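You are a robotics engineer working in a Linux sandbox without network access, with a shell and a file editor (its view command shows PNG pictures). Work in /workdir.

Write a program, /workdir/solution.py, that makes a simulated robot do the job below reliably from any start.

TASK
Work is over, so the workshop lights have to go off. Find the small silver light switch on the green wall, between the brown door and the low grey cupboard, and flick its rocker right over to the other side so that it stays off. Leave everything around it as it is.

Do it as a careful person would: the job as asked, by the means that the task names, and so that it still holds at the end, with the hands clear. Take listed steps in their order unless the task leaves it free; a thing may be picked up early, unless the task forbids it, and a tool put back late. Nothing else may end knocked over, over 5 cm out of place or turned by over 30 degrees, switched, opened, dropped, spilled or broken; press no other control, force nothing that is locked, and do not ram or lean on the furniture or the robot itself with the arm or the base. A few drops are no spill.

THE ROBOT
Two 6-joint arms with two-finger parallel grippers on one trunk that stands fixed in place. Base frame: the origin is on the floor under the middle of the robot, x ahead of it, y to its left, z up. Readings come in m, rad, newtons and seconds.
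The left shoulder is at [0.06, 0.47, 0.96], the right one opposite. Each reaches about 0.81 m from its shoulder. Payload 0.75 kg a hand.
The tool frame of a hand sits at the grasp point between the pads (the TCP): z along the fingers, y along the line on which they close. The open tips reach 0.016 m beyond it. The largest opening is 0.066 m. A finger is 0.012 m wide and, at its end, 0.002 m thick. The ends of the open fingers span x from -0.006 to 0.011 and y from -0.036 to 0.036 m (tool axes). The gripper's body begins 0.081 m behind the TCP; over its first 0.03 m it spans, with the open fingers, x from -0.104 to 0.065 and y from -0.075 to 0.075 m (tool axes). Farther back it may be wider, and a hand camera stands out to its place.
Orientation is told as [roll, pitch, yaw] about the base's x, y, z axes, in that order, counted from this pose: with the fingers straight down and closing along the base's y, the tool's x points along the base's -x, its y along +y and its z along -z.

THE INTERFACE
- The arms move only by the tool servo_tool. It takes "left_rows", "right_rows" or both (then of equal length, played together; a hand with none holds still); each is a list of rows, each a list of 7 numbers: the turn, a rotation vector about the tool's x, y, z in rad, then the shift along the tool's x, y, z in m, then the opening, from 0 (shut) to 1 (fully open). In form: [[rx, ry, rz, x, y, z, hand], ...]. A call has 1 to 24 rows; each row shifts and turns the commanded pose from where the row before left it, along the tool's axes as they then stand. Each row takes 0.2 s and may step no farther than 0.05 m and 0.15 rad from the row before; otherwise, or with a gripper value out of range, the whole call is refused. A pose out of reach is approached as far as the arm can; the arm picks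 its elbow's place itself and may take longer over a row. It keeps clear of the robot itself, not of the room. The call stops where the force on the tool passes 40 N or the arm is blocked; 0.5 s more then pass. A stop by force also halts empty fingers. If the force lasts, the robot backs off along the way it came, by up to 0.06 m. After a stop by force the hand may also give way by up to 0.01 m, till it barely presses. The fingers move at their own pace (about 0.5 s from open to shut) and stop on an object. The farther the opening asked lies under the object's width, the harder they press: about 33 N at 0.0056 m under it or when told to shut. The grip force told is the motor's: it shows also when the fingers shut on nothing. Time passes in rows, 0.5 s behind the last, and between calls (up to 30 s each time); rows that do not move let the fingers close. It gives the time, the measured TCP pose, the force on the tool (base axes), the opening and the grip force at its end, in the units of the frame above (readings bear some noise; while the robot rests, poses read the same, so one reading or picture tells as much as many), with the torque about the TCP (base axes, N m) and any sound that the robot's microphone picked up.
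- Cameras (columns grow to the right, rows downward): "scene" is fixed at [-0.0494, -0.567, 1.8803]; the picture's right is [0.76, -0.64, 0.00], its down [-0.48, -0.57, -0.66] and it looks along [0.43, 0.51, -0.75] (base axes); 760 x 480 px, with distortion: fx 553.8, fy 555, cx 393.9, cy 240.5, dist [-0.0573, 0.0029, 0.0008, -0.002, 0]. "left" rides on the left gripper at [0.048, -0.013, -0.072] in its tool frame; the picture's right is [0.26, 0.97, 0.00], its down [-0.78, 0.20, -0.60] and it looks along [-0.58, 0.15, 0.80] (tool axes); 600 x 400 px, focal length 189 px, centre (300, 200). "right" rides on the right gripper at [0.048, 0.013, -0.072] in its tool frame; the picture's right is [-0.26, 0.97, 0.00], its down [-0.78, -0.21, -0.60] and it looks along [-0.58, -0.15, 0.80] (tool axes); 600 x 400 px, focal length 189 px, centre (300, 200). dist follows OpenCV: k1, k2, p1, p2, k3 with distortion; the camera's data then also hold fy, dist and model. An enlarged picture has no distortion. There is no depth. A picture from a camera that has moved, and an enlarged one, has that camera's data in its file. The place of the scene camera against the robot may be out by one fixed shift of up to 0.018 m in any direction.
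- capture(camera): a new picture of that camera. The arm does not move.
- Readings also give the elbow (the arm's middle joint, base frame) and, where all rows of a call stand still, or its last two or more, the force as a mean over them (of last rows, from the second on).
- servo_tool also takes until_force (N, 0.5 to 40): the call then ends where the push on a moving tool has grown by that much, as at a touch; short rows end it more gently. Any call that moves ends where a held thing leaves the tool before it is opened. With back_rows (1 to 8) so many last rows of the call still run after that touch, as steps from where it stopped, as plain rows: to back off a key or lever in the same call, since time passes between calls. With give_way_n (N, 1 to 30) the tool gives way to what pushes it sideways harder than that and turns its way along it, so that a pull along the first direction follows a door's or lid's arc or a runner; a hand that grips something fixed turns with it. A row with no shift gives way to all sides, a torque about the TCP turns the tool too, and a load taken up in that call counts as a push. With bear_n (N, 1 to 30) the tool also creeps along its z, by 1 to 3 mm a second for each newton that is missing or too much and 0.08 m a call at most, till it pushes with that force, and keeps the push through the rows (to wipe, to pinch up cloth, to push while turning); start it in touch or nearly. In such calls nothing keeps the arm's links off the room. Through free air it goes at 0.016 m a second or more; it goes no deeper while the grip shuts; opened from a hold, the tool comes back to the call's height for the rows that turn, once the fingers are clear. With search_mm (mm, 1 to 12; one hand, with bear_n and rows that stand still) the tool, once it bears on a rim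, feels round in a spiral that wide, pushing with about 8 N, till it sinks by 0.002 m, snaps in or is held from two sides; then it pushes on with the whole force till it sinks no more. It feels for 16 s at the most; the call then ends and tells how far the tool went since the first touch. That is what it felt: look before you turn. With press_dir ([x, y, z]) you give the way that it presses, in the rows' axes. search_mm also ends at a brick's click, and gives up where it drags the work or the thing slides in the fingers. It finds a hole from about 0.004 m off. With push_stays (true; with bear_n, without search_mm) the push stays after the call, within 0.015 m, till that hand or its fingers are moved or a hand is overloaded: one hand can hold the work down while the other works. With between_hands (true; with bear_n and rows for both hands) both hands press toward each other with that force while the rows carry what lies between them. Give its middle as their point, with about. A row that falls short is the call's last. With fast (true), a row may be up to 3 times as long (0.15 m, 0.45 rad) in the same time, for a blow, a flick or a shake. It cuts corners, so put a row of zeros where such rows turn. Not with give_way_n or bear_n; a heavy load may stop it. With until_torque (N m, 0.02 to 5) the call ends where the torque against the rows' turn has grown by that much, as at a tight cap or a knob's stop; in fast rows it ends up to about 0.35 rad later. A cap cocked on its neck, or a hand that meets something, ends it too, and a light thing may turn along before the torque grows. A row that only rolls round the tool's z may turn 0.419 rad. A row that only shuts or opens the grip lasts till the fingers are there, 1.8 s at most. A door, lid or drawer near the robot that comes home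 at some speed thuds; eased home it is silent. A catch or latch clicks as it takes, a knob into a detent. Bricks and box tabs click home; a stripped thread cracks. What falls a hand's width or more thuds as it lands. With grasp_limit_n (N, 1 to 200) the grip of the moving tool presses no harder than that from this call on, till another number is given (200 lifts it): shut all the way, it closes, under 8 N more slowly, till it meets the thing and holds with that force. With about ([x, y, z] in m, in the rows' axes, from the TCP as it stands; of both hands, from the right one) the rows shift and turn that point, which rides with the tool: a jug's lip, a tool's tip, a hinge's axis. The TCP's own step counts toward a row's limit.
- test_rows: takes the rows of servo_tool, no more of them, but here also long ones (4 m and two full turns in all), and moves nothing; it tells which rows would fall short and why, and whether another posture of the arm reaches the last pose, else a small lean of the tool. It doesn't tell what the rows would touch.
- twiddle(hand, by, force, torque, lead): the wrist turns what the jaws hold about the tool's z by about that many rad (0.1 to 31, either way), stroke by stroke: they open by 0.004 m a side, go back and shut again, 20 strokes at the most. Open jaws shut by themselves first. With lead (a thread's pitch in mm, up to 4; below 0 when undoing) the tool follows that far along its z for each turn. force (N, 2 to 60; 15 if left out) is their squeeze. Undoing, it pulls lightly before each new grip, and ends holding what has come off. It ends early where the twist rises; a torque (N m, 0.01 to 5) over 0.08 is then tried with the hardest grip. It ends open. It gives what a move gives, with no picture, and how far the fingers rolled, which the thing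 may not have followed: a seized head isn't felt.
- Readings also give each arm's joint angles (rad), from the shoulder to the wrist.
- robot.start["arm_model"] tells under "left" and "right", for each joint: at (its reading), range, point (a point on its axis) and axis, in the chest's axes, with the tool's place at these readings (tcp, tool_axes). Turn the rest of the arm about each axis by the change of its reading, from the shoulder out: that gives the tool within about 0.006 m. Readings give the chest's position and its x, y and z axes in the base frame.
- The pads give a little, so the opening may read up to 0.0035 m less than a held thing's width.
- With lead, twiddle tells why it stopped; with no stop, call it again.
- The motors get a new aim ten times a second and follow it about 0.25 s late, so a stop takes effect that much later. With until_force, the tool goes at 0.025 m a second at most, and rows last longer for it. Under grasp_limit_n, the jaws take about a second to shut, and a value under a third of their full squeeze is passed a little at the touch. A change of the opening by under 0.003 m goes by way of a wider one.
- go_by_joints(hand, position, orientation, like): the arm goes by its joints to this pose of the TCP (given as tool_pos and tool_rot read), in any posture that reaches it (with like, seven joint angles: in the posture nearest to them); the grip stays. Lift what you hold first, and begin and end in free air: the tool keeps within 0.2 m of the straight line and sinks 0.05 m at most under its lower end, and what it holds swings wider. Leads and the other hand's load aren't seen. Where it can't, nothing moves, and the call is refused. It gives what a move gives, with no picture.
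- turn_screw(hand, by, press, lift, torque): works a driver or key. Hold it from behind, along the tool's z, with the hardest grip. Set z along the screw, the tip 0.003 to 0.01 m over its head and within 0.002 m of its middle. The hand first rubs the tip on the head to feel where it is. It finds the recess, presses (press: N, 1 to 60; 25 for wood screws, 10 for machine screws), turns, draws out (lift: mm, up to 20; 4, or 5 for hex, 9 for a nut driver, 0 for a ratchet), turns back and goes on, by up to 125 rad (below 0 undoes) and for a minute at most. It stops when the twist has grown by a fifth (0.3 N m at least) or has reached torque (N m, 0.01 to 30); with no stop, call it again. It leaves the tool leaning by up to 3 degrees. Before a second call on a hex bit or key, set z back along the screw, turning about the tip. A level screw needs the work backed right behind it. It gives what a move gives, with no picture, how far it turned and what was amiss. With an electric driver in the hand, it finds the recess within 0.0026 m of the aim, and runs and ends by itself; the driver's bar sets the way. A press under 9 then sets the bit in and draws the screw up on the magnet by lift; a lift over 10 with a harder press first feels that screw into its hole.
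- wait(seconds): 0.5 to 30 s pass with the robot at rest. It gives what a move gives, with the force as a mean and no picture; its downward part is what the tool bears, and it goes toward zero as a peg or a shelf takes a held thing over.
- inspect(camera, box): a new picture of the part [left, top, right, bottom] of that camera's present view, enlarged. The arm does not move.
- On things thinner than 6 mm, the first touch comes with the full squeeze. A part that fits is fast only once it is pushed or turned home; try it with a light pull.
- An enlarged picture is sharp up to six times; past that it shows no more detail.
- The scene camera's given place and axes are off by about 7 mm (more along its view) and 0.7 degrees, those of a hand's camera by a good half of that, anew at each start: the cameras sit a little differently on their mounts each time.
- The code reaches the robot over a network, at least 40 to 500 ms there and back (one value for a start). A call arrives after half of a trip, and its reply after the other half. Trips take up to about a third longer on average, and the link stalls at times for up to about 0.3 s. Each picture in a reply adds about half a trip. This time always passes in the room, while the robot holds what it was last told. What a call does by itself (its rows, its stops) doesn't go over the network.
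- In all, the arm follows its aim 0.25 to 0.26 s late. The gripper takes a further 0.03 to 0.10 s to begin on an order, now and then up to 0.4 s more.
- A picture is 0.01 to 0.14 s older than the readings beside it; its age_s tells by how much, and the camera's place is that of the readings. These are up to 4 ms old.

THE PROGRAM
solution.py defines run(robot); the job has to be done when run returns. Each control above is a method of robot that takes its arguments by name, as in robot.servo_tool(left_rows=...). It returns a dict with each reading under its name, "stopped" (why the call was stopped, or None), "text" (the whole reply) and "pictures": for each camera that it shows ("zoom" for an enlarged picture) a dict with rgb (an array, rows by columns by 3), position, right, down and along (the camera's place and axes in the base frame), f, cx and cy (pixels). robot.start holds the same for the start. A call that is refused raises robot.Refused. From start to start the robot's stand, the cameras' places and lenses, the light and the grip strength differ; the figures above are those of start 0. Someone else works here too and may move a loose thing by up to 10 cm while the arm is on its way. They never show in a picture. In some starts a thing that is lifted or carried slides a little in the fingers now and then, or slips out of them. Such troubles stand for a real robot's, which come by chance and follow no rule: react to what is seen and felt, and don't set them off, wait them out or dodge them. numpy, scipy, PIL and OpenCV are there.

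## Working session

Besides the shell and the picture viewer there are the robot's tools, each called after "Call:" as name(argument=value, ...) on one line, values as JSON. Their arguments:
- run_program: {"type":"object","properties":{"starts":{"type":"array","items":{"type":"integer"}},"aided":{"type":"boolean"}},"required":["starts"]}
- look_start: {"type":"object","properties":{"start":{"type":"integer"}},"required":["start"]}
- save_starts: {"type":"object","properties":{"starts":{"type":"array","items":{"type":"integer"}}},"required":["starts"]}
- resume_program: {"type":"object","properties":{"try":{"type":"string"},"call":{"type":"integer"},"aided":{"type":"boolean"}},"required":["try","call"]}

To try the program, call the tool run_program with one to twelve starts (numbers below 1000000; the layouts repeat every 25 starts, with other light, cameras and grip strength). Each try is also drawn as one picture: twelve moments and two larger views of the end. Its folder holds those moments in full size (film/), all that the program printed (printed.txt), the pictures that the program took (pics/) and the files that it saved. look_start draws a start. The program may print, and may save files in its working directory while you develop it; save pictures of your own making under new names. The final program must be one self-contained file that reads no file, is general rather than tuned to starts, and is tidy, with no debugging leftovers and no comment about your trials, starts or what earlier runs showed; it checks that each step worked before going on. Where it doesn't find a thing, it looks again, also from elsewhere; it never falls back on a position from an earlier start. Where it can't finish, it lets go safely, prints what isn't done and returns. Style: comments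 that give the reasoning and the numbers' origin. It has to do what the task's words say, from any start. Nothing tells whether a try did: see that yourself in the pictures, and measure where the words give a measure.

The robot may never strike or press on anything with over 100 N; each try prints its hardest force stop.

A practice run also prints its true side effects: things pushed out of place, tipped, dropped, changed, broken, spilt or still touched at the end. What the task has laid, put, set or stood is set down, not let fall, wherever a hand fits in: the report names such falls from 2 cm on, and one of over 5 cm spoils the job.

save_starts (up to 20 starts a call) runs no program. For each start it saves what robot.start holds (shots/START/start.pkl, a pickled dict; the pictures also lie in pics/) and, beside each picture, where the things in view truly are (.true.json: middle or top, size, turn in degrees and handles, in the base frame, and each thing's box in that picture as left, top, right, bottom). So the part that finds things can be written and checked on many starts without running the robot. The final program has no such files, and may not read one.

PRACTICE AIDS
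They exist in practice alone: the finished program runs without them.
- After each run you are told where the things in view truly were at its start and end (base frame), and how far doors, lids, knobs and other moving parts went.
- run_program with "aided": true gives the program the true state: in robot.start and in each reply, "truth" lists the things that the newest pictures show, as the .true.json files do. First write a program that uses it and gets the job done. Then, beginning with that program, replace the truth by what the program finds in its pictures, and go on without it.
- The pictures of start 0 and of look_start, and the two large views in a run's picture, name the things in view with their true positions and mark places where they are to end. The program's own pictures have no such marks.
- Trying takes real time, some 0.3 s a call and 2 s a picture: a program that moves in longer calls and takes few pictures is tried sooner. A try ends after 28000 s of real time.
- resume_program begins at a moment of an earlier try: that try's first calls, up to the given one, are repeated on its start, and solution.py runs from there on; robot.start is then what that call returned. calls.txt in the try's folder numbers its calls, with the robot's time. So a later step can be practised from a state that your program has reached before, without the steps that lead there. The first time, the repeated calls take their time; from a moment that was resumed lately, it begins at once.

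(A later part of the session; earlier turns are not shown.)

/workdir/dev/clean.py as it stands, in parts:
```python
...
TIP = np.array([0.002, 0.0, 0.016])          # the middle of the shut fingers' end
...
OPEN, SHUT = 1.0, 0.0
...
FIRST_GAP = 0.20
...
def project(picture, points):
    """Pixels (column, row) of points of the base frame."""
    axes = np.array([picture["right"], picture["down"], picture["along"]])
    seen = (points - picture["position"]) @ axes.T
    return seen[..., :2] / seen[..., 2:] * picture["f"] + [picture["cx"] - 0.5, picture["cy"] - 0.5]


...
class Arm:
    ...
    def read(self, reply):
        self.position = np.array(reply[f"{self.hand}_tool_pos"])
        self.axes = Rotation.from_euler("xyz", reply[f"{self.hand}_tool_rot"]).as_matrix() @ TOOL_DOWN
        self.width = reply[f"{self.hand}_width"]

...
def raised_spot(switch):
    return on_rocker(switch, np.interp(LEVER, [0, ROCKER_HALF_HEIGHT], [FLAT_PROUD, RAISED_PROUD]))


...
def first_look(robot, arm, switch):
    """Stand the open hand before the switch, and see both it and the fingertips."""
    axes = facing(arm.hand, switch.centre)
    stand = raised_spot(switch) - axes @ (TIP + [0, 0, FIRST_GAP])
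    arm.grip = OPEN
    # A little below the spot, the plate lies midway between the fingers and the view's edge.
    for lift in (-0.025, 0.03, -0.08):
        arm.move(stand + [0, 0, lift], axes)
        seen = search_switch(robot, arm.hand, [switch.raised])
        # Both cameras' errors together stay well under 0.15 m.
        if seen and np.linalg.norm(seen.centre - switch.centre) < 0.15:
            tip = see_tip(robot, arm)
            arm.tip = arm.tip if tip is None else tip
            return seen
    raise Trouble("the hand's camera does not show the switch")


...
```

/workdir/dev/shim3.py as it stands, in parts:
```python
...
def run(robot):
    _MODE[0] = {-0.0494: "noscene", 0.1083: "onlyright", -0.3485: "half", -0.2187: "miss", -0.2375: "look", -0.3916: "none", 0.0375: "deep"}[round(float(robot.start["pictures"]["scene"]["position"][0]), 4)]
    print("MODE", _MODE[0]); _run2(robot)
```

View /workdir/dev/m.png

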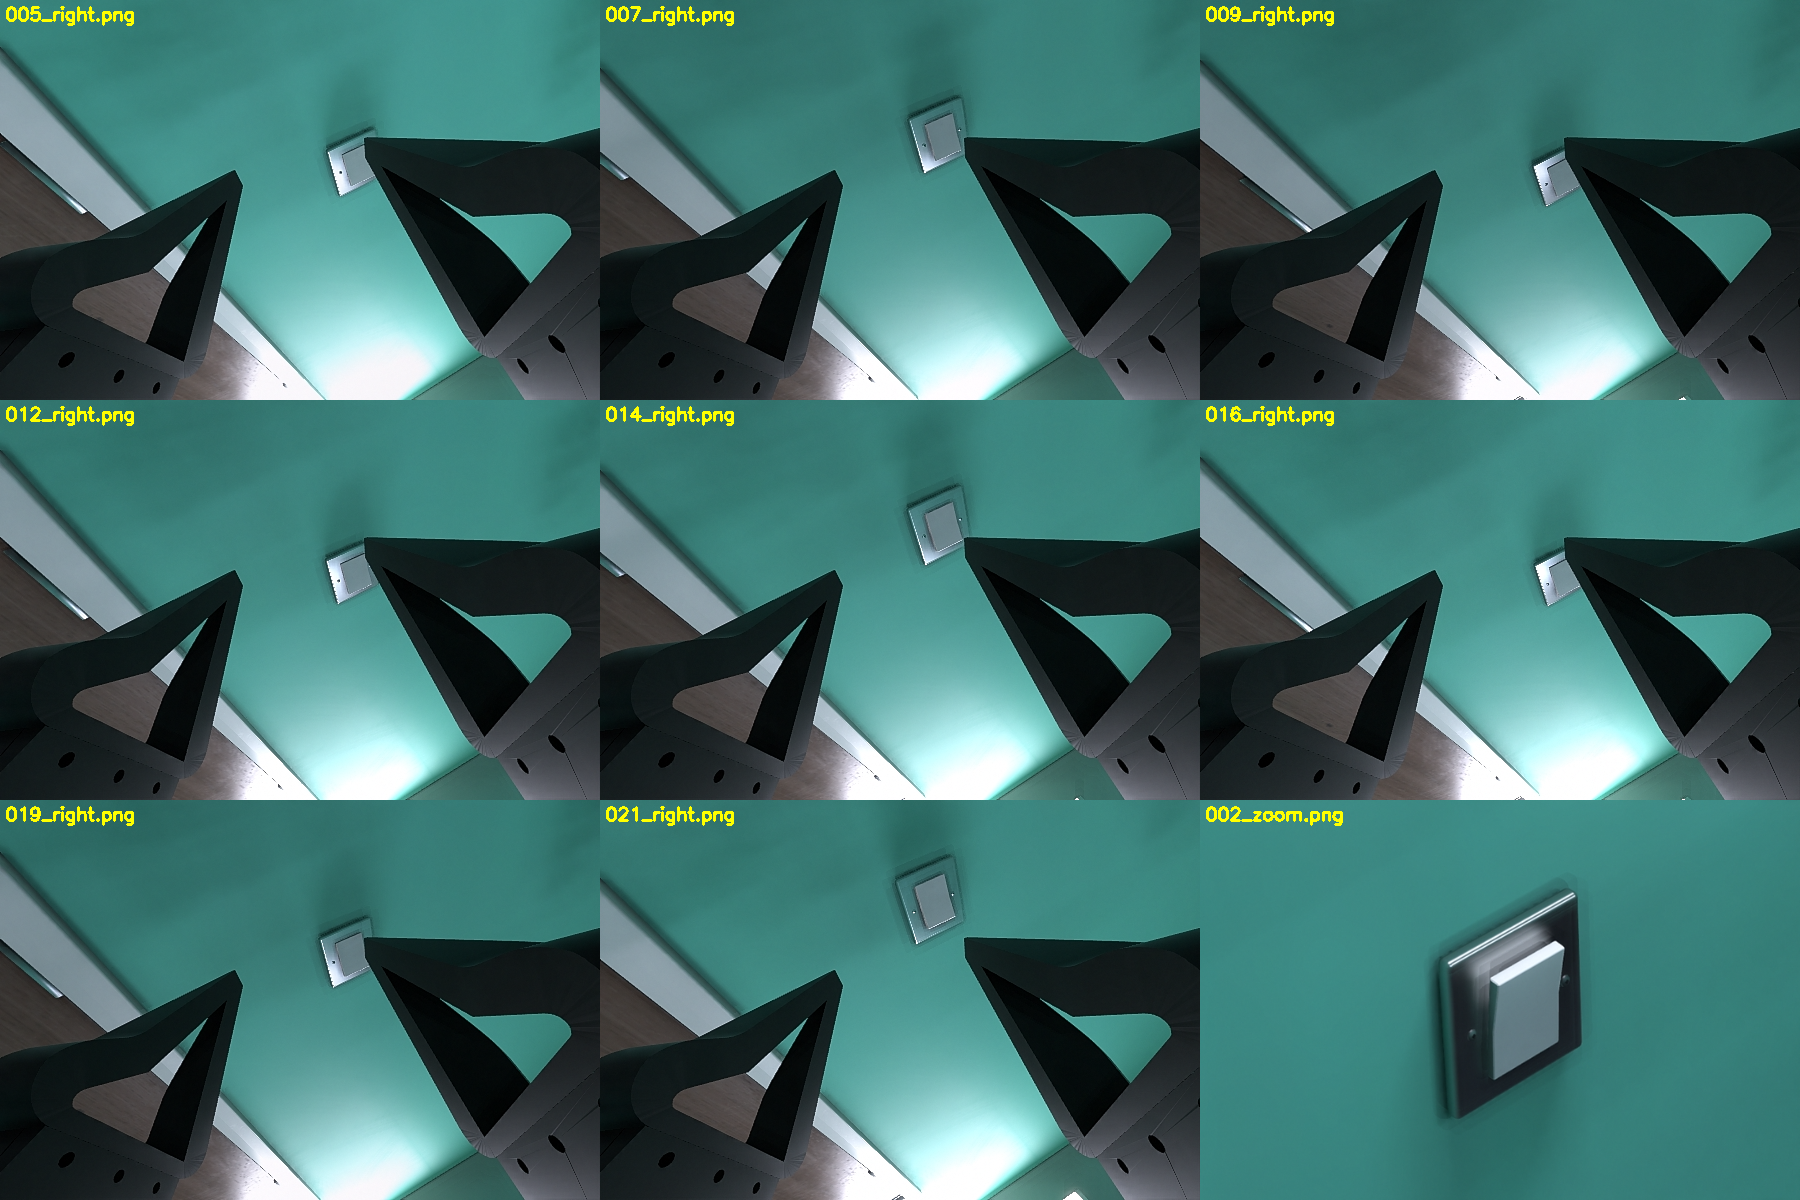

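```bash
cd /workdir && ls dev shots | head -100 && cat > dev/firstlooks.py <<'E'
import glob,os,json,cv2,numpy as np,sys
fs=[]
for d in sorted(glob.glob('runs/00[5-9]_*')):
    ps=sorted(glob.glob(d+'/pics/*_left.png')+glob.glob(d+'/pics/*_right.png'))
    ps=[p for p in ps if not os.path.basename(p).startswith('000')]
    if ps: fs.append(ps[0])
ims=[]
for f in fs:
    im=cv2.imread(f); cv2.putText(im,f.split('/')[1]+f.split('/')[-1],(5,390),0,.8,(0,255,255),2); ims.append(cv2.resize(im,(360,240)))
while len(ims)%5: ims.append(np.zeros_like(ims[0]))
cv2.imwrite('dev/m.png',np.vstack([np.hstack(ims[i:i+5]) for i in range(0,len(ims),5)]))
E
python3 dev/firstlooks.py; grep -h -m1 "fit f" runs/00[6-9]*/printed.txt
```

```text
dev:
a.png
cal.py
clean.py
crops.png
fit.py
head.py
kin.py
m.png
mont.py
off.py
res.pkl
sheet0.png
sheet1.png
shim.py
shim2.py
shim3.py
tips.py

shots:
0
1
10
11
12
13
130
14
15
16
1635
17
18
19
2
20
21
22
23
231
24
25
26
27
2736
28
29
3
332
3837
4
433
4938
5
50039
534
6
60140
7
70241
8
80342
9
900544
90443
fit f=3624 [591.7 579.3 454.4] [-9.8 -0.3 -3.2] -1 0.24
fit f=3598 [337.  719.  991.2] [ 6.2 -2.1  2.6] 1 0.5
fit f=3724 [ 504.6  -29.3 1219.9] [ 0.6 -0.6  1. ] 1 0.82
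fit f=2569 [ 552.2   22.  1159.7] [ 1.2 -0.3  0.8] 1 0.78
fit f=1046 [ 126.   489.9 1477.8] [-9.  -1.7  0.4] -1 0.47
fit f=2546 [ 577.   -20.2 1204.5] [-1.9  0.8 -0.3] 1 0.74
fit f=3720 [ 547.2   -2.1 1185.1] [ 0.   0.2 -0.1] 1 0.83
fit f=2698 [-240.8 -112.7  889.4] [-0.8  0.2 -0.7] -1 0.38
fit f=3451 [ 589.7   -0.5 1187. ] [0.2 0.  0. ] 1 0.84
fit f=2574 [ 607.6  -13.6 1123.8] [2.  1.4 0. ] 1 0.75
fit f=2546 [ 577.   -20.2 1204.5] [-1.9  0.8 -0.3] 1 0.74
fit f=3724 [ 573.7   -6.8 1173.1] [-0.8  0.8  0.4] 1 0.84
fit f=3451 [ 589.7   -0.5 1187. ] [0.2 0.  0. ] 1 0.84
fit f=3016 [ 552.6  -23.3 1181.6] [-0.  -0.2 -0.5] 1 0.83
fit f=3733 [ 570.2   50.7 1152.1] [ 0.7  1.1 -1. ] 1 0.83
fit f=688 [ 545.8   63.1 1172.3] [-0.6  2.1  2.7] 1 0.85
fit f=749 [ 568.3    1.8 1177.4] [2.6 3.6 4. ] 1 0.78
fit f=3735 [ 566.5  -40.9 1148.7] [ 1.4  1.6 -1.5] 1 0.81
fit f=3733 [ 570.2   50.7 1152.1] [ 0.7  1.1 -1. ] 1 0.83
fit f=3736 [ 587.8   -9.9 1201.4] [0.3 0.3 0.4] 1 0.81
fit f=2913 [ 547.4   51.8 1174.7] [-0.4 -0.3 -0.1] 1 0.84
```

View /workdir/dev/m.png

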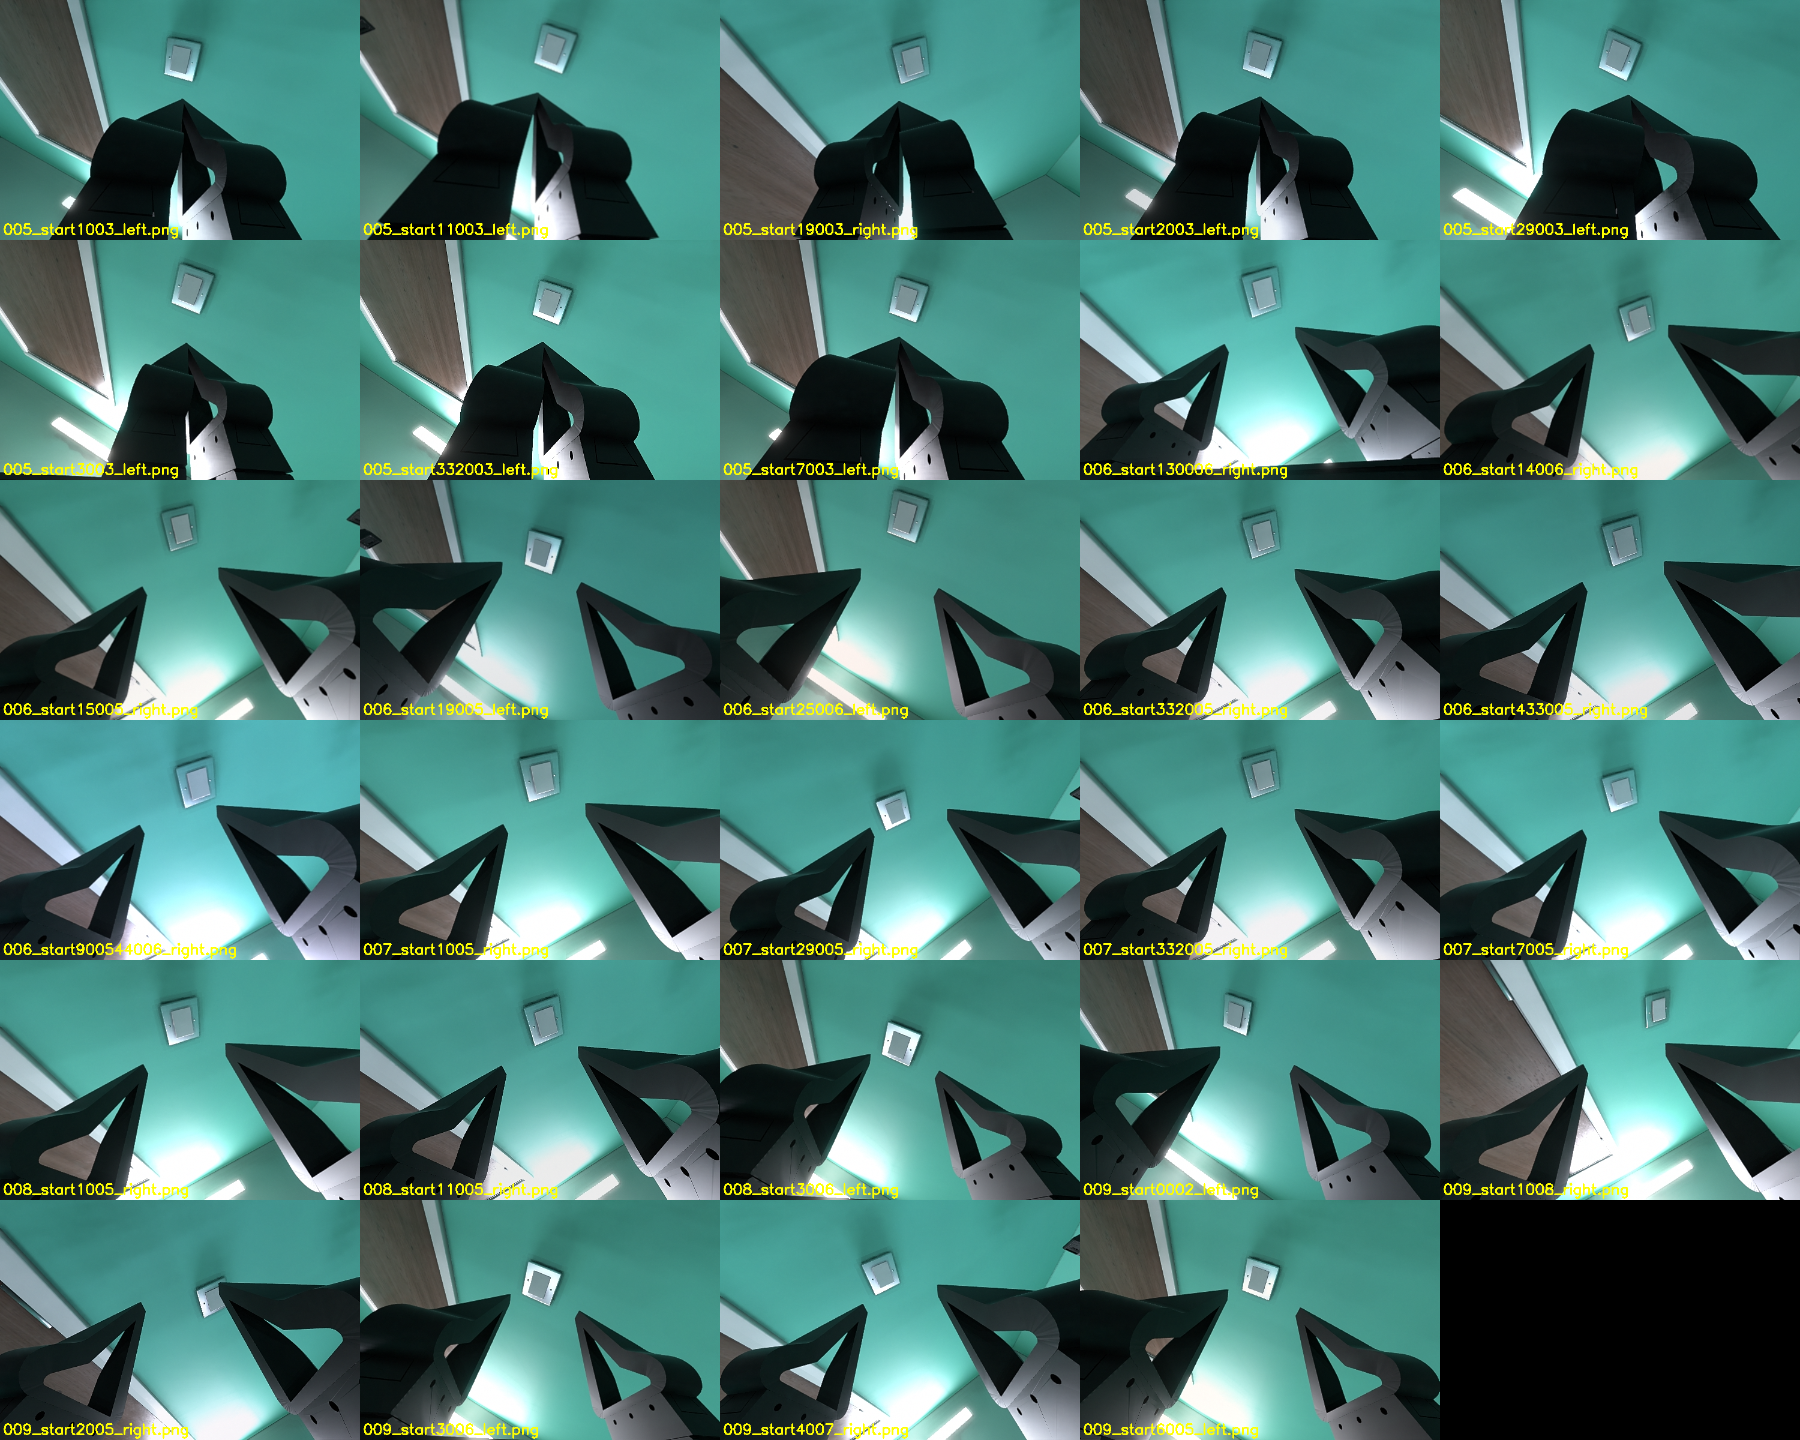

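```bash
cd /workdir && python3 - <<'E'
s=open('dev/clean.py').read()
old='''    stand = raised_spot(switch) - axes @ (TIP + [0, 0, FIRST_GAP])
    arm.grip = OPEN
    # A little below the spot, the plate lies midway between the fingers and the view's edge.
    for lift in (-0.025, 0.03, -0.08):
'''
new='''    stand = switch.centre - axes @ (TIP + [0, 0, FIRST_GAP])
    arm.grip = OPEN
    # Level with the fingers, the plate shows midway between them and the view's edge.
    # Where either hides it, a move up or down by about its own size brings it out.
    for lift in (0.0, 0.08, -0.08):
'''
assert old in s
open('dev/clean.py','w').write(s.replace(old,new))
t=open('dev/shim3.py').read()
t=t.replace('''{-0.0494: "noscene", 0.1083: "onlyright", -0.3485: "half", -0.2187: "miss", -0.2375: "look", -0.3916: "none", 0.0375: "deep"}[round(float(robot.start["pictures"]["scene"]["position"][0]), 4)]''','''{-0.0494: "half", 0.1083: "half", -0.3485: "half", -0.2187: "low", -0.2375: "high"}.get(round(float(robot.start["pictures"]["scene"]["position"][0]), 4))''')
t=t.replace('''    return s
_close =''','''    if m == "low" and camera == "scene": s = s._replace(centre=s.centre + [0, 0.03, -0.04])
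    if m == "high" and camera == "scene": s = s._replace(centre=s.centre + [0, 0.0, 0.07])
    return s
_close =''')
open('dev/shim4.py','w').write(t)
E
cat dev/clean.py dev/shim.py dev/shim4.py > solution.py; python3 -c "import ast;ast.parse(open('solution.py').read())"
```

```text
(no output)
```

Call:
run_program(starts=[0,1,2,3,4], aided=true)

```text
start 0: the program ran to its end; ended at 75 s after 57 calls; force stops 0; side effects: none; picture: runs/010_start0/film.png
truly, at the start (base frame, m): light switch rocker middle [0.535, 0.05, 1.193], turned to 7.0 degrees (shut -7.0, open 7.0); door middle [0.572, -0.7, 0.999], turned to 0.0 degrees (shut 0.0, open 100.0)
truly, at the end (base frame, m): light switch rocker middle [0.535, 0.05, 1.193], turned to -7.0 degrees (shut -7.0, open 7.0); door middle [0.572, -0.7, 0.999], turned to 0.0 degrees (shut 0.0, open 100.0)
truly, parts that move: light switch rocker turns from -7 (shut) to 7 (open) degrees: 7 at the start, -7 to 7 on the way, -7 at the end; door turns from 0 (shut) to 100 (open) degrees: 0 at the start, 0 to 0 on the way, 0 at the end
MODE half
fit f=3021 [ 537.7   37.6 1201.9] [-0.6 -0.  -1.3] 1 0.82
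fit f=548 [ 544.1   59.7 1173.8] [-0.1  1.   2.9] -1 0.73
tip left [ 1.4 -2.9 18.4]
fit f=487 [ 554.8   61.  1180.3] [ 0.5 -4.4 -4.6] -1 0.74
fit f=394 [ 549.8   61.4 1181.2] [-1.2  1.6  1. ] -1 0.63
  servo miss [-0.1 -0.1  0.3] tip on switch [-29.2  -0.1 -16.7] [-11.0, 11.4, -3.2] None 
  servo miss [-15.8  -2.3  -0.4] tip on switch [ -8.9  -2.  -17.9] [3.4, -3.5, 2.5] None stopped in row 13 
  servo miss [  5.1  -1.7 -17. ] tip on switch [-11.2  -0.6 -19.2] [7.2, -9.4, -3.4] None 
  servo miss [-0.9 -1.4  3.6] tip on switch [-42.3  -2.1 -15.7] [12.8, -14.0, 0.7] None 
  servo miss [-4.9 -0.7  7.3] tip on switch None [4.6, -12.9, 2.0] None 
fit f=536 [ 543.6   59.7 1173.9] [-0.1  1.2  3. ] -1 0.73
tip left [ 1.7 -2.4 18.6]
fit f=467 [ 550.6   62.8 1180.2] [-0.4 -1.6 -0.2] -1 0.66
fit f=388 [ 556.3   59.1 1184.7] [-0.4 -0.7 -2.1] -1 0.64
  servo miss [ 1.4 -1.4  0. ] tip on switch [-27.6  -1.4 -17. ] [-10.5, 11.8, -3.3] None 
  servo miss [-23.   -2.4  -0.7] tip on switch [-16.   -3.3 -17.5] [2.1, -3.8, 1.5] None stopped in row 10 
  servo miss [-23.2  -2.7  -0.7] tip on switch [-16.1  -3.5 -17.5] [1.2, -0.3, 0.7] None stopped in row 4 (
  servo miss [-23.2  -2.8  -0.6] tip on switch [-16.1  -3.6 -17.4] [0.6, 0.6, -0.6] None stopped in row 4 (
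  servo miss [  5.5  -2.2 -18.1] tip on switch [-18.1  -2.8 -20. ] [4.6, -4.8, -6.0] None 
  servo miss [-0.5 -1.9  5.9] tip on switch [-48.5  -4.9 -14. ] [12.2, -13.9, 0.5] None 
fit f=528 [ 543.7   59.4 1173.9] [-0.4  1.5  3.8] 1 0.85
tip left [ 1.7 -2.2 18.8]
fit f=404 [ 545.8   60.2 1180.5] [-1.1  1.5  3.6] 1 0.86
fit f=317 [ 546.1   59.3 1183.6] [-1.2  0.8  1.2] 1 0.87
  servo miss [ 1.1 -0.6 -0.9] tip on switch [-28.   -0.6  16. ] [-10.9, 11.6, -4.3] None 
  servo miss [-14.8  -1.6   1.4] tip on switch [-7.9 -1.4 18.1] [-0.5, -0.7, 0.3] click stopped in row 13 
  servo miss [  5.4  -3.2 -19.7] tip on switch [-9.9 -1.5 13.7] [2.2, -2.2, -6.8] None 
  servo miss [ 0.3 -1.3  7. ] tip on switch [-39.8  -3.   20.9] [13.4, -15.0, 2.6] None 
  servo miss [-5.5 -0.3  6.4] tip on switch None [6.0, -13.1, 2.2] None 
The light is off.

start 1: the program ran to its end; ended at 57 s after 53 calls; force stops 0; side effects: none; picture: runs/010_start1/film.png
truly, at the start (base frame, m): light switch rocker middle [0.585, 0.0, 1.193], turned to 7.0 degrees (shut -7.0, open 7.0)
truly, at the end (base frame, m): light switch rocker middle [0.585, 0.0, 1.193], turned to -7.0 degrees (shut -7.0, open 7.0)
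truly, parts that move: light switch rocker turns from -7 (shut) to 7 (open) degrees: 7 at the start, -7 to 7 on the way, -7 at the end
MODE half
fit f=3451 [ 589.7   -0.5 1187. ] [0.2 0.  0. ] 1 0.84
fit f=579 [ 577.3    7.4 1176.3] [3.1 0.2 1.6] -1 0.69
tip right [ 5.9  7.  10. ]
fit f=450 [ 584.2    5.3 1178.9] [ 2.4 -0.1  6.6] -1 0.66
fit f=372 [ 586.4    4.4 1182.5] [ 3.  -1.1  5.7] -1 0.56
  servo miss [ 5.8  6.5 -9.7] tip on switch None [8.9, 14.4, 0.1] None 
fit f=576 [ 567.4    2.4 1175.1] [3.1 5.  0.7] -1 0.69
tip right [ 6.4  5.7 10.3]
  servo miss [-5.  -7.9 14.5] tip on switch None [-9.0, -12.5, -3.9] None 
fit f=425 [ 581.3    6.8 1179. ] [ 2.6 -1.3  2.9] -1 0.63
fit f=450 [ 585.8    5.4 1179. ] [2.5 0.1 7.3] -1 0.7
fit f=366 [ 575.5    1.6 1178.5] [ 3.8  1.5 -1.9] -1 0.55
fit f=1129 [ 586.9 1016.8 2006.8] [ 6.  -0.8  1.3] -1 0.35
  servo miss [  5.5   8.9 -10.5] tip on switch None [7.9, 15.4, 0.9] None 
fit f=569 [ 576.7    7.1 1176.8] [3.5 1.6 1.8] 1 0.83
tip right [7.2 5.6 9.9]
  servo miss [-5.8 -8.5 13.1] tip on switch None [-10.2, -14.1, -4.7] None 
fit f=358 [ 576.5    8.3 1181.1] [3.7 1.  2.1] 1 0.81
fit f=291 [ 578.3    6.4 1182.8] [3.6 1.8 1.6] 1 0.78
  servo miss [ 0.7  0.7 -0.5] tip on switch [-28.3   0.6  16.5] [-14.7, -17.1, -5.1] None 
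  servo miss [-15.3   1.7   2.8] tip on switch [-8.4  2.3 19.3] [7.1, 10.8, 5.5] click stopped in row 13 
  servo miss [  4.8   5.  -20.1] tip on switch [-11.    4.2  14.5] [8.9, 10.1, -3.2] None 
  servo miss [0.1 0.5 4.2] tip on switch [-41.1   5.   18.7] [16.9, 20.3, 3.6] None 
The light is off.

start 2: the program ran to its end; ended at 59 s after 66 calls; force stops 0; side effects: none; picture: runs/010_start2/film.png
truly, at the start (base frame, m): light switch rocker middle [0.535, 0.0, 1.193], turned to 7.0 degrees (shut -7.0, open 7.0); door middle [0.572, -0.75, 0.999], turned to 0.0 degrees (shut 0.0, open 100.0)
truly, at the end (base frame, m): light switch rocker middle [0.535, 0.0, 1.193], turned to -7.0 degrees (shut -7.0, open 7.0); door middle [0.572, -0.75, 0.999], turned to 0.0 degrees (shut 0.0, open 100.0)
truly, parts that move: light switch rocker turns from -7 (shut) to 7 (open) degrees: 7 at the start, -7 to 7 on the way, -7 at the end; door turns from 0 (shut) to 100 (open) degrees: 0 at the start, 0 to 0 on the way, 0 at the end
MODE half
fit f=3735 [ 566.5  -40.9 1148.7] [ 1.4  1.6 -1.5] 1 0.81
  servo miss [  0.9   9.1 -11.7] tip on switch None [0.6, 0.2, -6.8] None 
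fit f=523 [ 544.     0.8 1205. ] [-3.9 -5.6 -0.9] -1 0.69
tip right [ 5.6  1.6 14.3]
  servo miss [-4.1 -7.4 14.1] tip on switch None [-8.2, -11.4, -3.8] None 
fit f=440 [ 530.    -1.7 1200.3] [-4.2  0.6 -2.8] -1 0.67
fit f=382 [ 547.     8.4 1197.6] [-4.7 -1.7  0.7] -1 0.61
fit f=378 [ 546.     8.2 1200.3] [-4.8 -7.   4.8] -1 0.65
  servo miss [ 0.8  0.9 -0.4] tip on switch [-28.3   0.8 -17.5] [-11.7, -14.8, -3.9] None 
  servo miss [-21.5   0.7  -3.2] tip on switch [-14.6   2.8 -17.5] [5.3, 9.6, 4.4] None stopped in row 10 
  servo miss [-21.5   1.   -3.3] tip on switch [-14.6   3.  -17.5] [1.3, 1.8, 1.5] None stopped in row 4 (
  servo miss [-21.6   1.1  -3.1] tip on switch [-14.7   3.1 -17.2] [3.0, 3.4, 1.4] None stopped in row 4 (
  servo miss [  4.7   3.4 -19.1] tip on switch [-17.9   4.  -20.2] [5.5, 5.2, -4.7] None 
  servo miss [-0.9 -0.   6.1] tip on switch [-48.    3.5 -14. ] [12.5, 17.3, 2.2] None 
  servo miss [-4.2  0.1  7.4] tip on switch None [5.9, 12.0, 3.3] None 
  servo miss [-3.  -6.3 11.1] tip on switch None [-0.1, 0.0, 6.0] None 
  servo miss [  2.4   3.8 -17.2] tip on switch None [-1.6, 1.3, -7.5] None 
fit f=536 [ 547.4    3.6 1204.9] [-5.9 -8.2  4. ] -1 0.7
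tip right [ 5.6  1.1 15. ]
  servo miss [-2.4 -4.6 14.3] tip on switch None [-7.3, -12.7, -5.1] None 
fit f=440 [ 532.8   -1.  1200.6] [-5.3 -1.3 -3.7] -1 0.68
fit f=459 [ 549.4    7.8 1202. ] [-4.5 -0.7  2.1] -1 0.65
fit f=485 [ 532.1    2.9 1199.8] [-4.  -0.3 -2.5] -1 0.6
  servo miss [ 5.2  7.5 -5.8] tip on switch None [6.5, 10.3, 2.8] None 
  servo miss [ -1.9   3.1 -12.2] tip on switch None [-0.9, 1.3, -8.0] None 
fit f=514 [ 539.4   -2.6 1204.1] [-4.2 -3.2 -1.2] 1 0.82
tip right [ 4.9  1.5 15. ]
  servo miss [-3.6 -7.  14.6] tip on switch None [-7.0, -12.4, -6.7] None 
fit f=371 [ 543.4   -2.3 1202.3] [-4.3 -2.9 -1.9] 1 0.82
fit f=318 [ 539.1   -0.4 1196.6] [-4.5 -4.  -1.8] 1 0.78
  servo miss [0.9 0.8 0.5] tip on switch [-28.1   0.8  17.6] [-10.6, -15.5, -5.5] None 
  servo miss [-9.2  2.4 -0.1] tip on switch [-2.2  2.1 17.7] [5.2, 10.1, 5.1] click stopped in row 15 
  servo miss [  4.6   3.6 -19.3] tip on switch [-5.4  3.  14.3] [5.1, 5.2, -4.9] None 
  servo miss [-0.9  1.1  5.5] tip on switch [-36.    3.6  20.1] [11.9, 18.2, 4.1] None 
  servo miss [-3.8 -2.4  8.6] tip on switch None [4.9, 11.5, 3.4] None 
The light is off.

start 3: the program ran to its end; ended at 32 s after 24 calls; force stops 0; side effects: none; picture: runs/010_start3/film.png
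truly, at the start (base frame, m): light switch rocker middle [0.535, 0.05, 1.193], turned to 7.0 degrees (shut -7.0, open 7.0); door middle [0.572, -0.7, 0.999], turned to 0.0 degrees (shut 0.0, open 100.0)
truly, at the end (base frame, m): light switch rocker middle [0.535, 0.05, 1.193], turned to -7.0 degrees (shut -7.0, open 7.0); door middle [0.572, -0.7, 0.999], turned to 0.0 degrees (shut 0.0, open 100.0)
truly, parts that move: light switch rocker turns from -7 (shut) to 7 (open) degrees: 7 at the start, -7 to 7 on the way, -7 at the end; door turns from 0 (shut) to 100 (open) degrees: 0 at the start, 0 to 0 on the way, 0 at the end
MODE low
fit f=3733 [ 570.2   50.7 1152.1] [ 0.7  1.1 -1. ] 1 0.83
fit f=3590 [416.6 785.  818.5] [ 1.7  1.2 -2. ] 1 0.42
  servo miss [  1.   -7.6 -11.5] tip on switch None [-0.1, -3.0, -7.7] None 
fit f=564 [ 563.1   61.7 1190.4] [ 1.5 -1.1  0.3] 1 0.76
tip left [-6.   5.5 21.5]
  servo miss [-3.9  6.1 13.4] tip on switch None [-6.9, 10.2, -5.3] None 
fit f=405 [ 552.4   65.1 1190.7] [ 1.3 -0.3  1.5] 1 0.85
fit f=350 [ 553.2   63.8 1192.8] [ 0.8 -0.5  2.7] 1 0.88
  servo miss [ 0.5 -1.2 -0.3] tip on switch [-28.7  -1.2  16.8] [-11.1, 13.3, -4.1] None 
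  servo miss [-15.7  -3.7   1.2] tip on switch [-8.9 -3.  18.4] [6.5, -7.7, 4.9] click stopped in row 13 
  servo miss [  4.2  -3.6 -17.9] tip on switch [-12.3  -4.1  16.1] [5.4, -5.4, -3.7] None 
  servo miss [ 0.3 -0.7  5.1] tip on switch [-42.   -4.7  21.3] [12.3, -15.7, 3.0] None 
  servo miss [-6.9  4.3 -0.8] tip on switch None [-8.6, -0.3, -10.7] None 
The light is off.

start 4: the program ran to its end; ended at 30 s after 26 calls; force stops 0; side effects: none; picture: runs/010_start4/film.png
truly, at the start (base frame, m): light switch rocker middle [0.585, 0.0, 1.193], turned to 7.0 degrees (shut -7.0, open 7.0)
truly, at the end (base frame, m): light switch rocker middle [0.585, 0.0, 1.193], turned to -7.0 degrees (shut -7.0, open 7.0)
truly, parts that move: light switch rocker turns from -7 (shut) to 7 (open) degrees: 7 at the start, -7 to 7 on the way, -7 at the end
MODE high
fit f=3736 [ 587.8   -9.9 1201.4] [0.3 0.3 0.4] 1 0.81
fit f=582 [ 615.5  -39.6 1174.2] [-1.2  3.6 -2.5] 1 0.59
fit f=613 [ 621.8  -44.2 1179. ] [-0.6 -0.3 -3.5] 1 0.84
tip right [ 4.3  1.2 17.1]
fit f=408 [ 624.   -35.5 1187.7] [ 0.5  1.2 -0.6] 1 0.79
fit f=318 [ 620.6  -31.8 1186.2] [ 0.6  1.7 -3.5] 1 0.76
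  servo miss [1.3 1.  1.1] tip on switch [-27.9   1.1  18.1] [-14.8, -13.9, -4.1] None 
  servo miss [-18.4   3.1   2.5] tip on switch [-11.7   2.1  18.9] [6.9, 6.1, 3.2] click stopped in row 11 
  servo miss [  5.8   4.4 -21.7] tip on switch [-13.4   3.3  12.6] [8.1, 7.5, -4.8] None 
  servo miss [ 0.  -0.   4.8] tip on switch [-43.5   3.4  17.5] [15.2, 16.8, 2.4] None 
The light is off.
```

```bash
cd /workdir && cp dev/clean.py solution.py && python3 -m pyflakes solution.py 2>&1 | head; grep -n -i -E "pickle|open\(|truth|shim|debug|trial|start [0-9]" solution.py; wc -l solution.py; awk 'length>110' solution.py
```

```text
python3.13: No module named pyflakes
193:        def misfit(trial):
196:            middles = drawn(picture, pieces, trial)[0].mean(axis=1)
199:                         trial[3:] / np.radians(5)]
511 solution.py
```

Call:
run_program(starts=[1000,2101,3202,4303,5404,6505,7606,8707,9808,10909,12010,13111])

```text
start 1000: the program ran to its end; ended at 36 s after 21 calls; force stops 0; side effects: none; picture: runs/011_start1000/film.png
truly, at the start (base frame, m): light switch rocker middle [0.535, 0.05, 1.193], turned to 7.0 degrees (shut -7.0, open 7.0); door middle [0.572, -0.7, 0.999], turned to 0.0 degrees (shut 0.0, open 100.0)
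truly, at the end (base frame, m): light switch rocker middle [0.535, 0.05, 1.193], turned to -7.0 degrees (shut -7.0, open 7.0); door middle [0.572, -0.7, 0.999], turned to 0.0 degrees (shut 0.0, open 100.0)
truly, parts that move: light switch rocker turns from -7 (shut) to 7 (open) degrees: 7 at the start, -7 to 7 on the way, -7 at the end; door turns from 0 (shut) to 100 (open) degrees: 0 at the start, 0 to 0 on the way, 0 at the end
The light is off.

start 2101: the program ran to its end; ended at 28 s after 22 calls; force stops 0; side effects: none; picture: runs/011_start2101/film.png
truly, at the start (base frame, m): light switch rocker middle [0.585, 0.0, 1.193], turned to 7.0 degrees (shut -7.0, open 7.0)
truly, at the end (base frame, m): light switch rocker middle [0.585, 0.0, 1.193], turned to -7.0 degrees (shut -7.0, open 7.0)
truly, parts that move: light switch rocker turns from -7 (shut) to 7 (open) degrees: 7 at the start, -7 to 7 on the way, -7 at the end
The light is off.

start 3202: the program ran to its end; ended at 30 s after 24 calls; force stops 0; side effects: none; picture: runs/011_start3202/film.png
truly, at the start (base frame, m): light switch rocker middle [0.535, 0.0, 1.193], turned to 7.0 degrees (shut -7.0, open 7.0); door middle [0.572, -0.75, 0.999], turned to 0.0 degrees (shut 0.0, open 100.0)
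truly, at the end (base frame, m): light switch rocker middle [0.535, 0.0, 1.193], turned to -7.0 degrees (shut -7.0, open 7.0); door middle [0.572, -0.75, 0.999], turned to 0.0 degrees (shut 0.0, open 100.0)
truly, parts that move: light switch rocker turns from -7 (shut) to 7 (open) degrees: 7 at the start, -7 to 7 on the way, -7 at the end; door turns from 0 (shut) to 100 (open) degrees: 0 at the start, 0 to 0 on the way, 0 at the end
The light is off.

start 4303: the program ran to its end; ended at 31 s after 21 calls; force stops 0; side effects: none; picture: runs/011_start4303/film.png
truly, at the start (base frame, m): light switch rocker middle [0.535, 0.05, 1.193], turned to 7.0 degrees (shut -7.0, open 7.0); door middle [0.572, -0.7, 0.999], turned to 0.0 degrees (shut 0.0, open 100.0)
truly, at the end (base frame, m): light switch rocker middle [0.535, 0.05, 1.193], turned to -7.0 degrees (shut -7.0, open 7.0); door middle [0.572, -0.7, 0.999], turned to 0.0 degrees (shut 0.0, open 100.0)
truly, parts that move: light switch rocker turns from -7 (shut) to 7 (open) degrees: 7 at the start, -7 to 7 on the way, -7 at the end; door turns from 0 (shut) to 100 (open) degrees: 0 at the start, 0 to 0 on the way, 0 at the end
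The light is off.

start 5404: the program ran to its end; ended at 29 s after 24 calls; force stops 0; side effects: none; picture: runs/011_start5404/film.png
truly, at the start (base frame, m): light switch rocker middle [0.585, 0.0, 1.193], turned to 7.0 degrees (shut -7.0, open 7.0)
truly, at the end (base frame, m): light switch rocker middle [0.585, 0.0, 1.193], turned to -7.0 degrees (shut -7.0, open 7.0)
truly, parts that move: light switch rocker turns from -7 (shut) to 7 (open) degrees: 7 at the start, -7 to 7 on the way, -7 at the end
The light is off.

start 6505: the program ran to its end; ended at 26 s after 21 calls; force stops 0; side effects: none; picture: runs/011_start6505/film.png
truly, at the start (base frame, m): light switch rocker middle [0.535, 0.0, 1.193], turned to 7.0 degrees (shut -7.0, open 7.0); door middle [0.572, -0.75, 0.999], turned to 0.0 degrees (shut 0.0, open 100.0)
truly, at the end (base frame, m): light switch rocker middle [0.535, 0.0, 1.193], turned to -7.0 degrees (shut -7.0, open 7.0); door middle [0.572, -0.75, 0.999], turned to 0.0 degrees (shut 0.0, open 100.0)
truly, parts that move: light switch rocker turns from -7 (shut) to 7 (open) degrees: 7 at the start, -7 to 7 on the way, -7 at the end; door turns from 0 (shut) to 100 (open) degrees: 0 at the start, 0 to 0 on the way, 0 at the end
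The light is off.

start 7606: the program ran to its end; ended at 30 s after 22 calls; force stops 0; side effects: none; picture: runs/011_start7606/film.png
truly, at the start (base frame, m): light switch rocker middle [0.535, 0.05, 1.193], turned to 7.0 degrees (shut -7.0, open 7.0); door middle [0.572, -0.7, 0.999], turned to 0.0 degrees (shut 0.0, open 100.0)
truly, at the end (base frame, m): light switch rocker middle [0.535, 0.05, 1.193], turned to -7.0 degrees (shut -7.0, open 7.0); door middle [0.572, -0.7, 0.999], turned to 0.0 degrees (shut 0.0, open 100.0)
truly, parts that move: light switch rocker turns from -7 (shut) to 7 (open) degrees: 7 at the start, -7 to 7 on the way, -7 at the end; door turns from 0 (shut) to 100 (open) degrees: 0 at the start, 0 to 0 on the way, 0 at the end
The light is off.

start 8707: the program ran to its end; ended at 32 s after 21 calls; force stops 0; side effects: none; picture: runs/011_start8707/film.png
truly, at the start (base frame, m): light switch rocker middle [0.585, 0.0, 1.193], turned to 7.0 degrees (shut -7.0, open 7.0)
truly, at the end (base frame, m): light switch rocker middle [0.585, 0.0, 1.193], turned to -7.0 degrees (shut -7.0, open 7.0)
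truly, parts that move: light switch rocker turns from -7 (shut) to 7 (open) degrees: 7 at the start, -7 to 7 on the way, -7 at the end
The light is off.

start 9808: the program ran to its end; ended at 32 s after 21 calls; force stops 0; side effects: none; picture: runs/011_start9808/film.png
truly, at the start (base frame, m): light switch rocker middle [0.535, 0.0, 1.193], turned to 7.0 degrees (shut -7.0, open 7.0); door middle [0.572, -0.75, 0.999], turned to 0.0 degrees (shut 0.0, open 100.0)
truly, at the end (base frame, m): light switch rocker middle [0.535, 0.0, 1.193], turned to -7.0 degrees (shut -7.0, open 7.0); door middle [0.572, -0.75, 0.999], turned to 0.0 degrees (shut 0.0, open 100.0)
truly, parts that move: light switch rocker turns from -7 (shut) to 7 (open) degrees: 7 at the start, -7 to 7 on the way, -7 at the end; door turns from 0 (shut) to 100 (open) degrees: 0 at the start, 0 to 0 on the way, 0 at the end
The light is off.

start 10909: the program ran to its end; ended at 29 s after 21 calls; force stops 0; side effects: none; picture: runs/011_start10909/film.png
truly, at the start (base frame, m): light switch rocker middle [0.535, 0.05, 1.193], turned to 7.0 degrees (shut -7.0, open 7.0); door middle [0.572, -0.7, 0.999], turned to 0.0 degrees (shut 0.0, open 100.0)
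truly, at the end (base frame, m): light switch rocker middle [0.535, 0.05, 1.193], turned to -7.0 degrees (shut -7.0, open 7.0); door middle [0.572, -0.7, 0.999], turned to 0.0 degrees (shut 0.0, open 100.0)
truly, parts that move: light switch rocker turns from -7 (shut) to 7 (open) degrees: 7 at the start, -7 to 7 on the way, -7 at the end; door turns from 0 (shut) to 100 (open) degrees: 0 at the start, 0 to 0 on the way, 0 at the end
The light is off.

start 12010: the program ran to its end; ended at 29 s after 22 calls; force stops 0; side effects: none; picture: runs/011_start12010/film.png
truly, at the start (base frame, m): light switch rocker middle [0.585, 0.0, 1.193], turned to 7.0 degrees (shut -7.0, open 7.0)
truly, at the end (base frame, m): light switch rocker middle [0.585, 0.0, 1.193], turned to -7.0 degrees (shut -7.0, open 7.0)
truly, parts that move: light switch rocker turns from -7 (shut) to 7 (open) degrees: 7 at the start, -7 to 7 on the way, -7 at the end
The light is off.

start 13111: the program ran to its end; ended at 26 s after 21 calls; force stops 0; side effects: none; picture: runs/011_start13111/film.png
truly, at the start (base frame, m): light switch rocker middle [0.535, 0.0, 1.193], turned to 7.0 degrees (shut -7.0, open 7.0); door middle [0.572, -0.75, 0.999], turned to 0.0 degrees (shut 0.0, open 100.0)
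truly, at the end (base frame, m): light switch rocker middle [0.535, 0.0, 1.193], turned to -7.0 degrees (shut -7.0, open 7.0); door middle [0.572, -0.75, 0.999], turned to 0.0 degrees (shut 0.0, open 100.0)
truly, parts that move: light switch rocker turns from -7 (shut) to 7 (open) degrees: 7 at the start, -7 to 7 on the way, -7 at the end; door turns from 0 (shut) to 100 (open) degrees: 0 at the start, 0 to 0 on the way, 0 at the end
The light is off.
```

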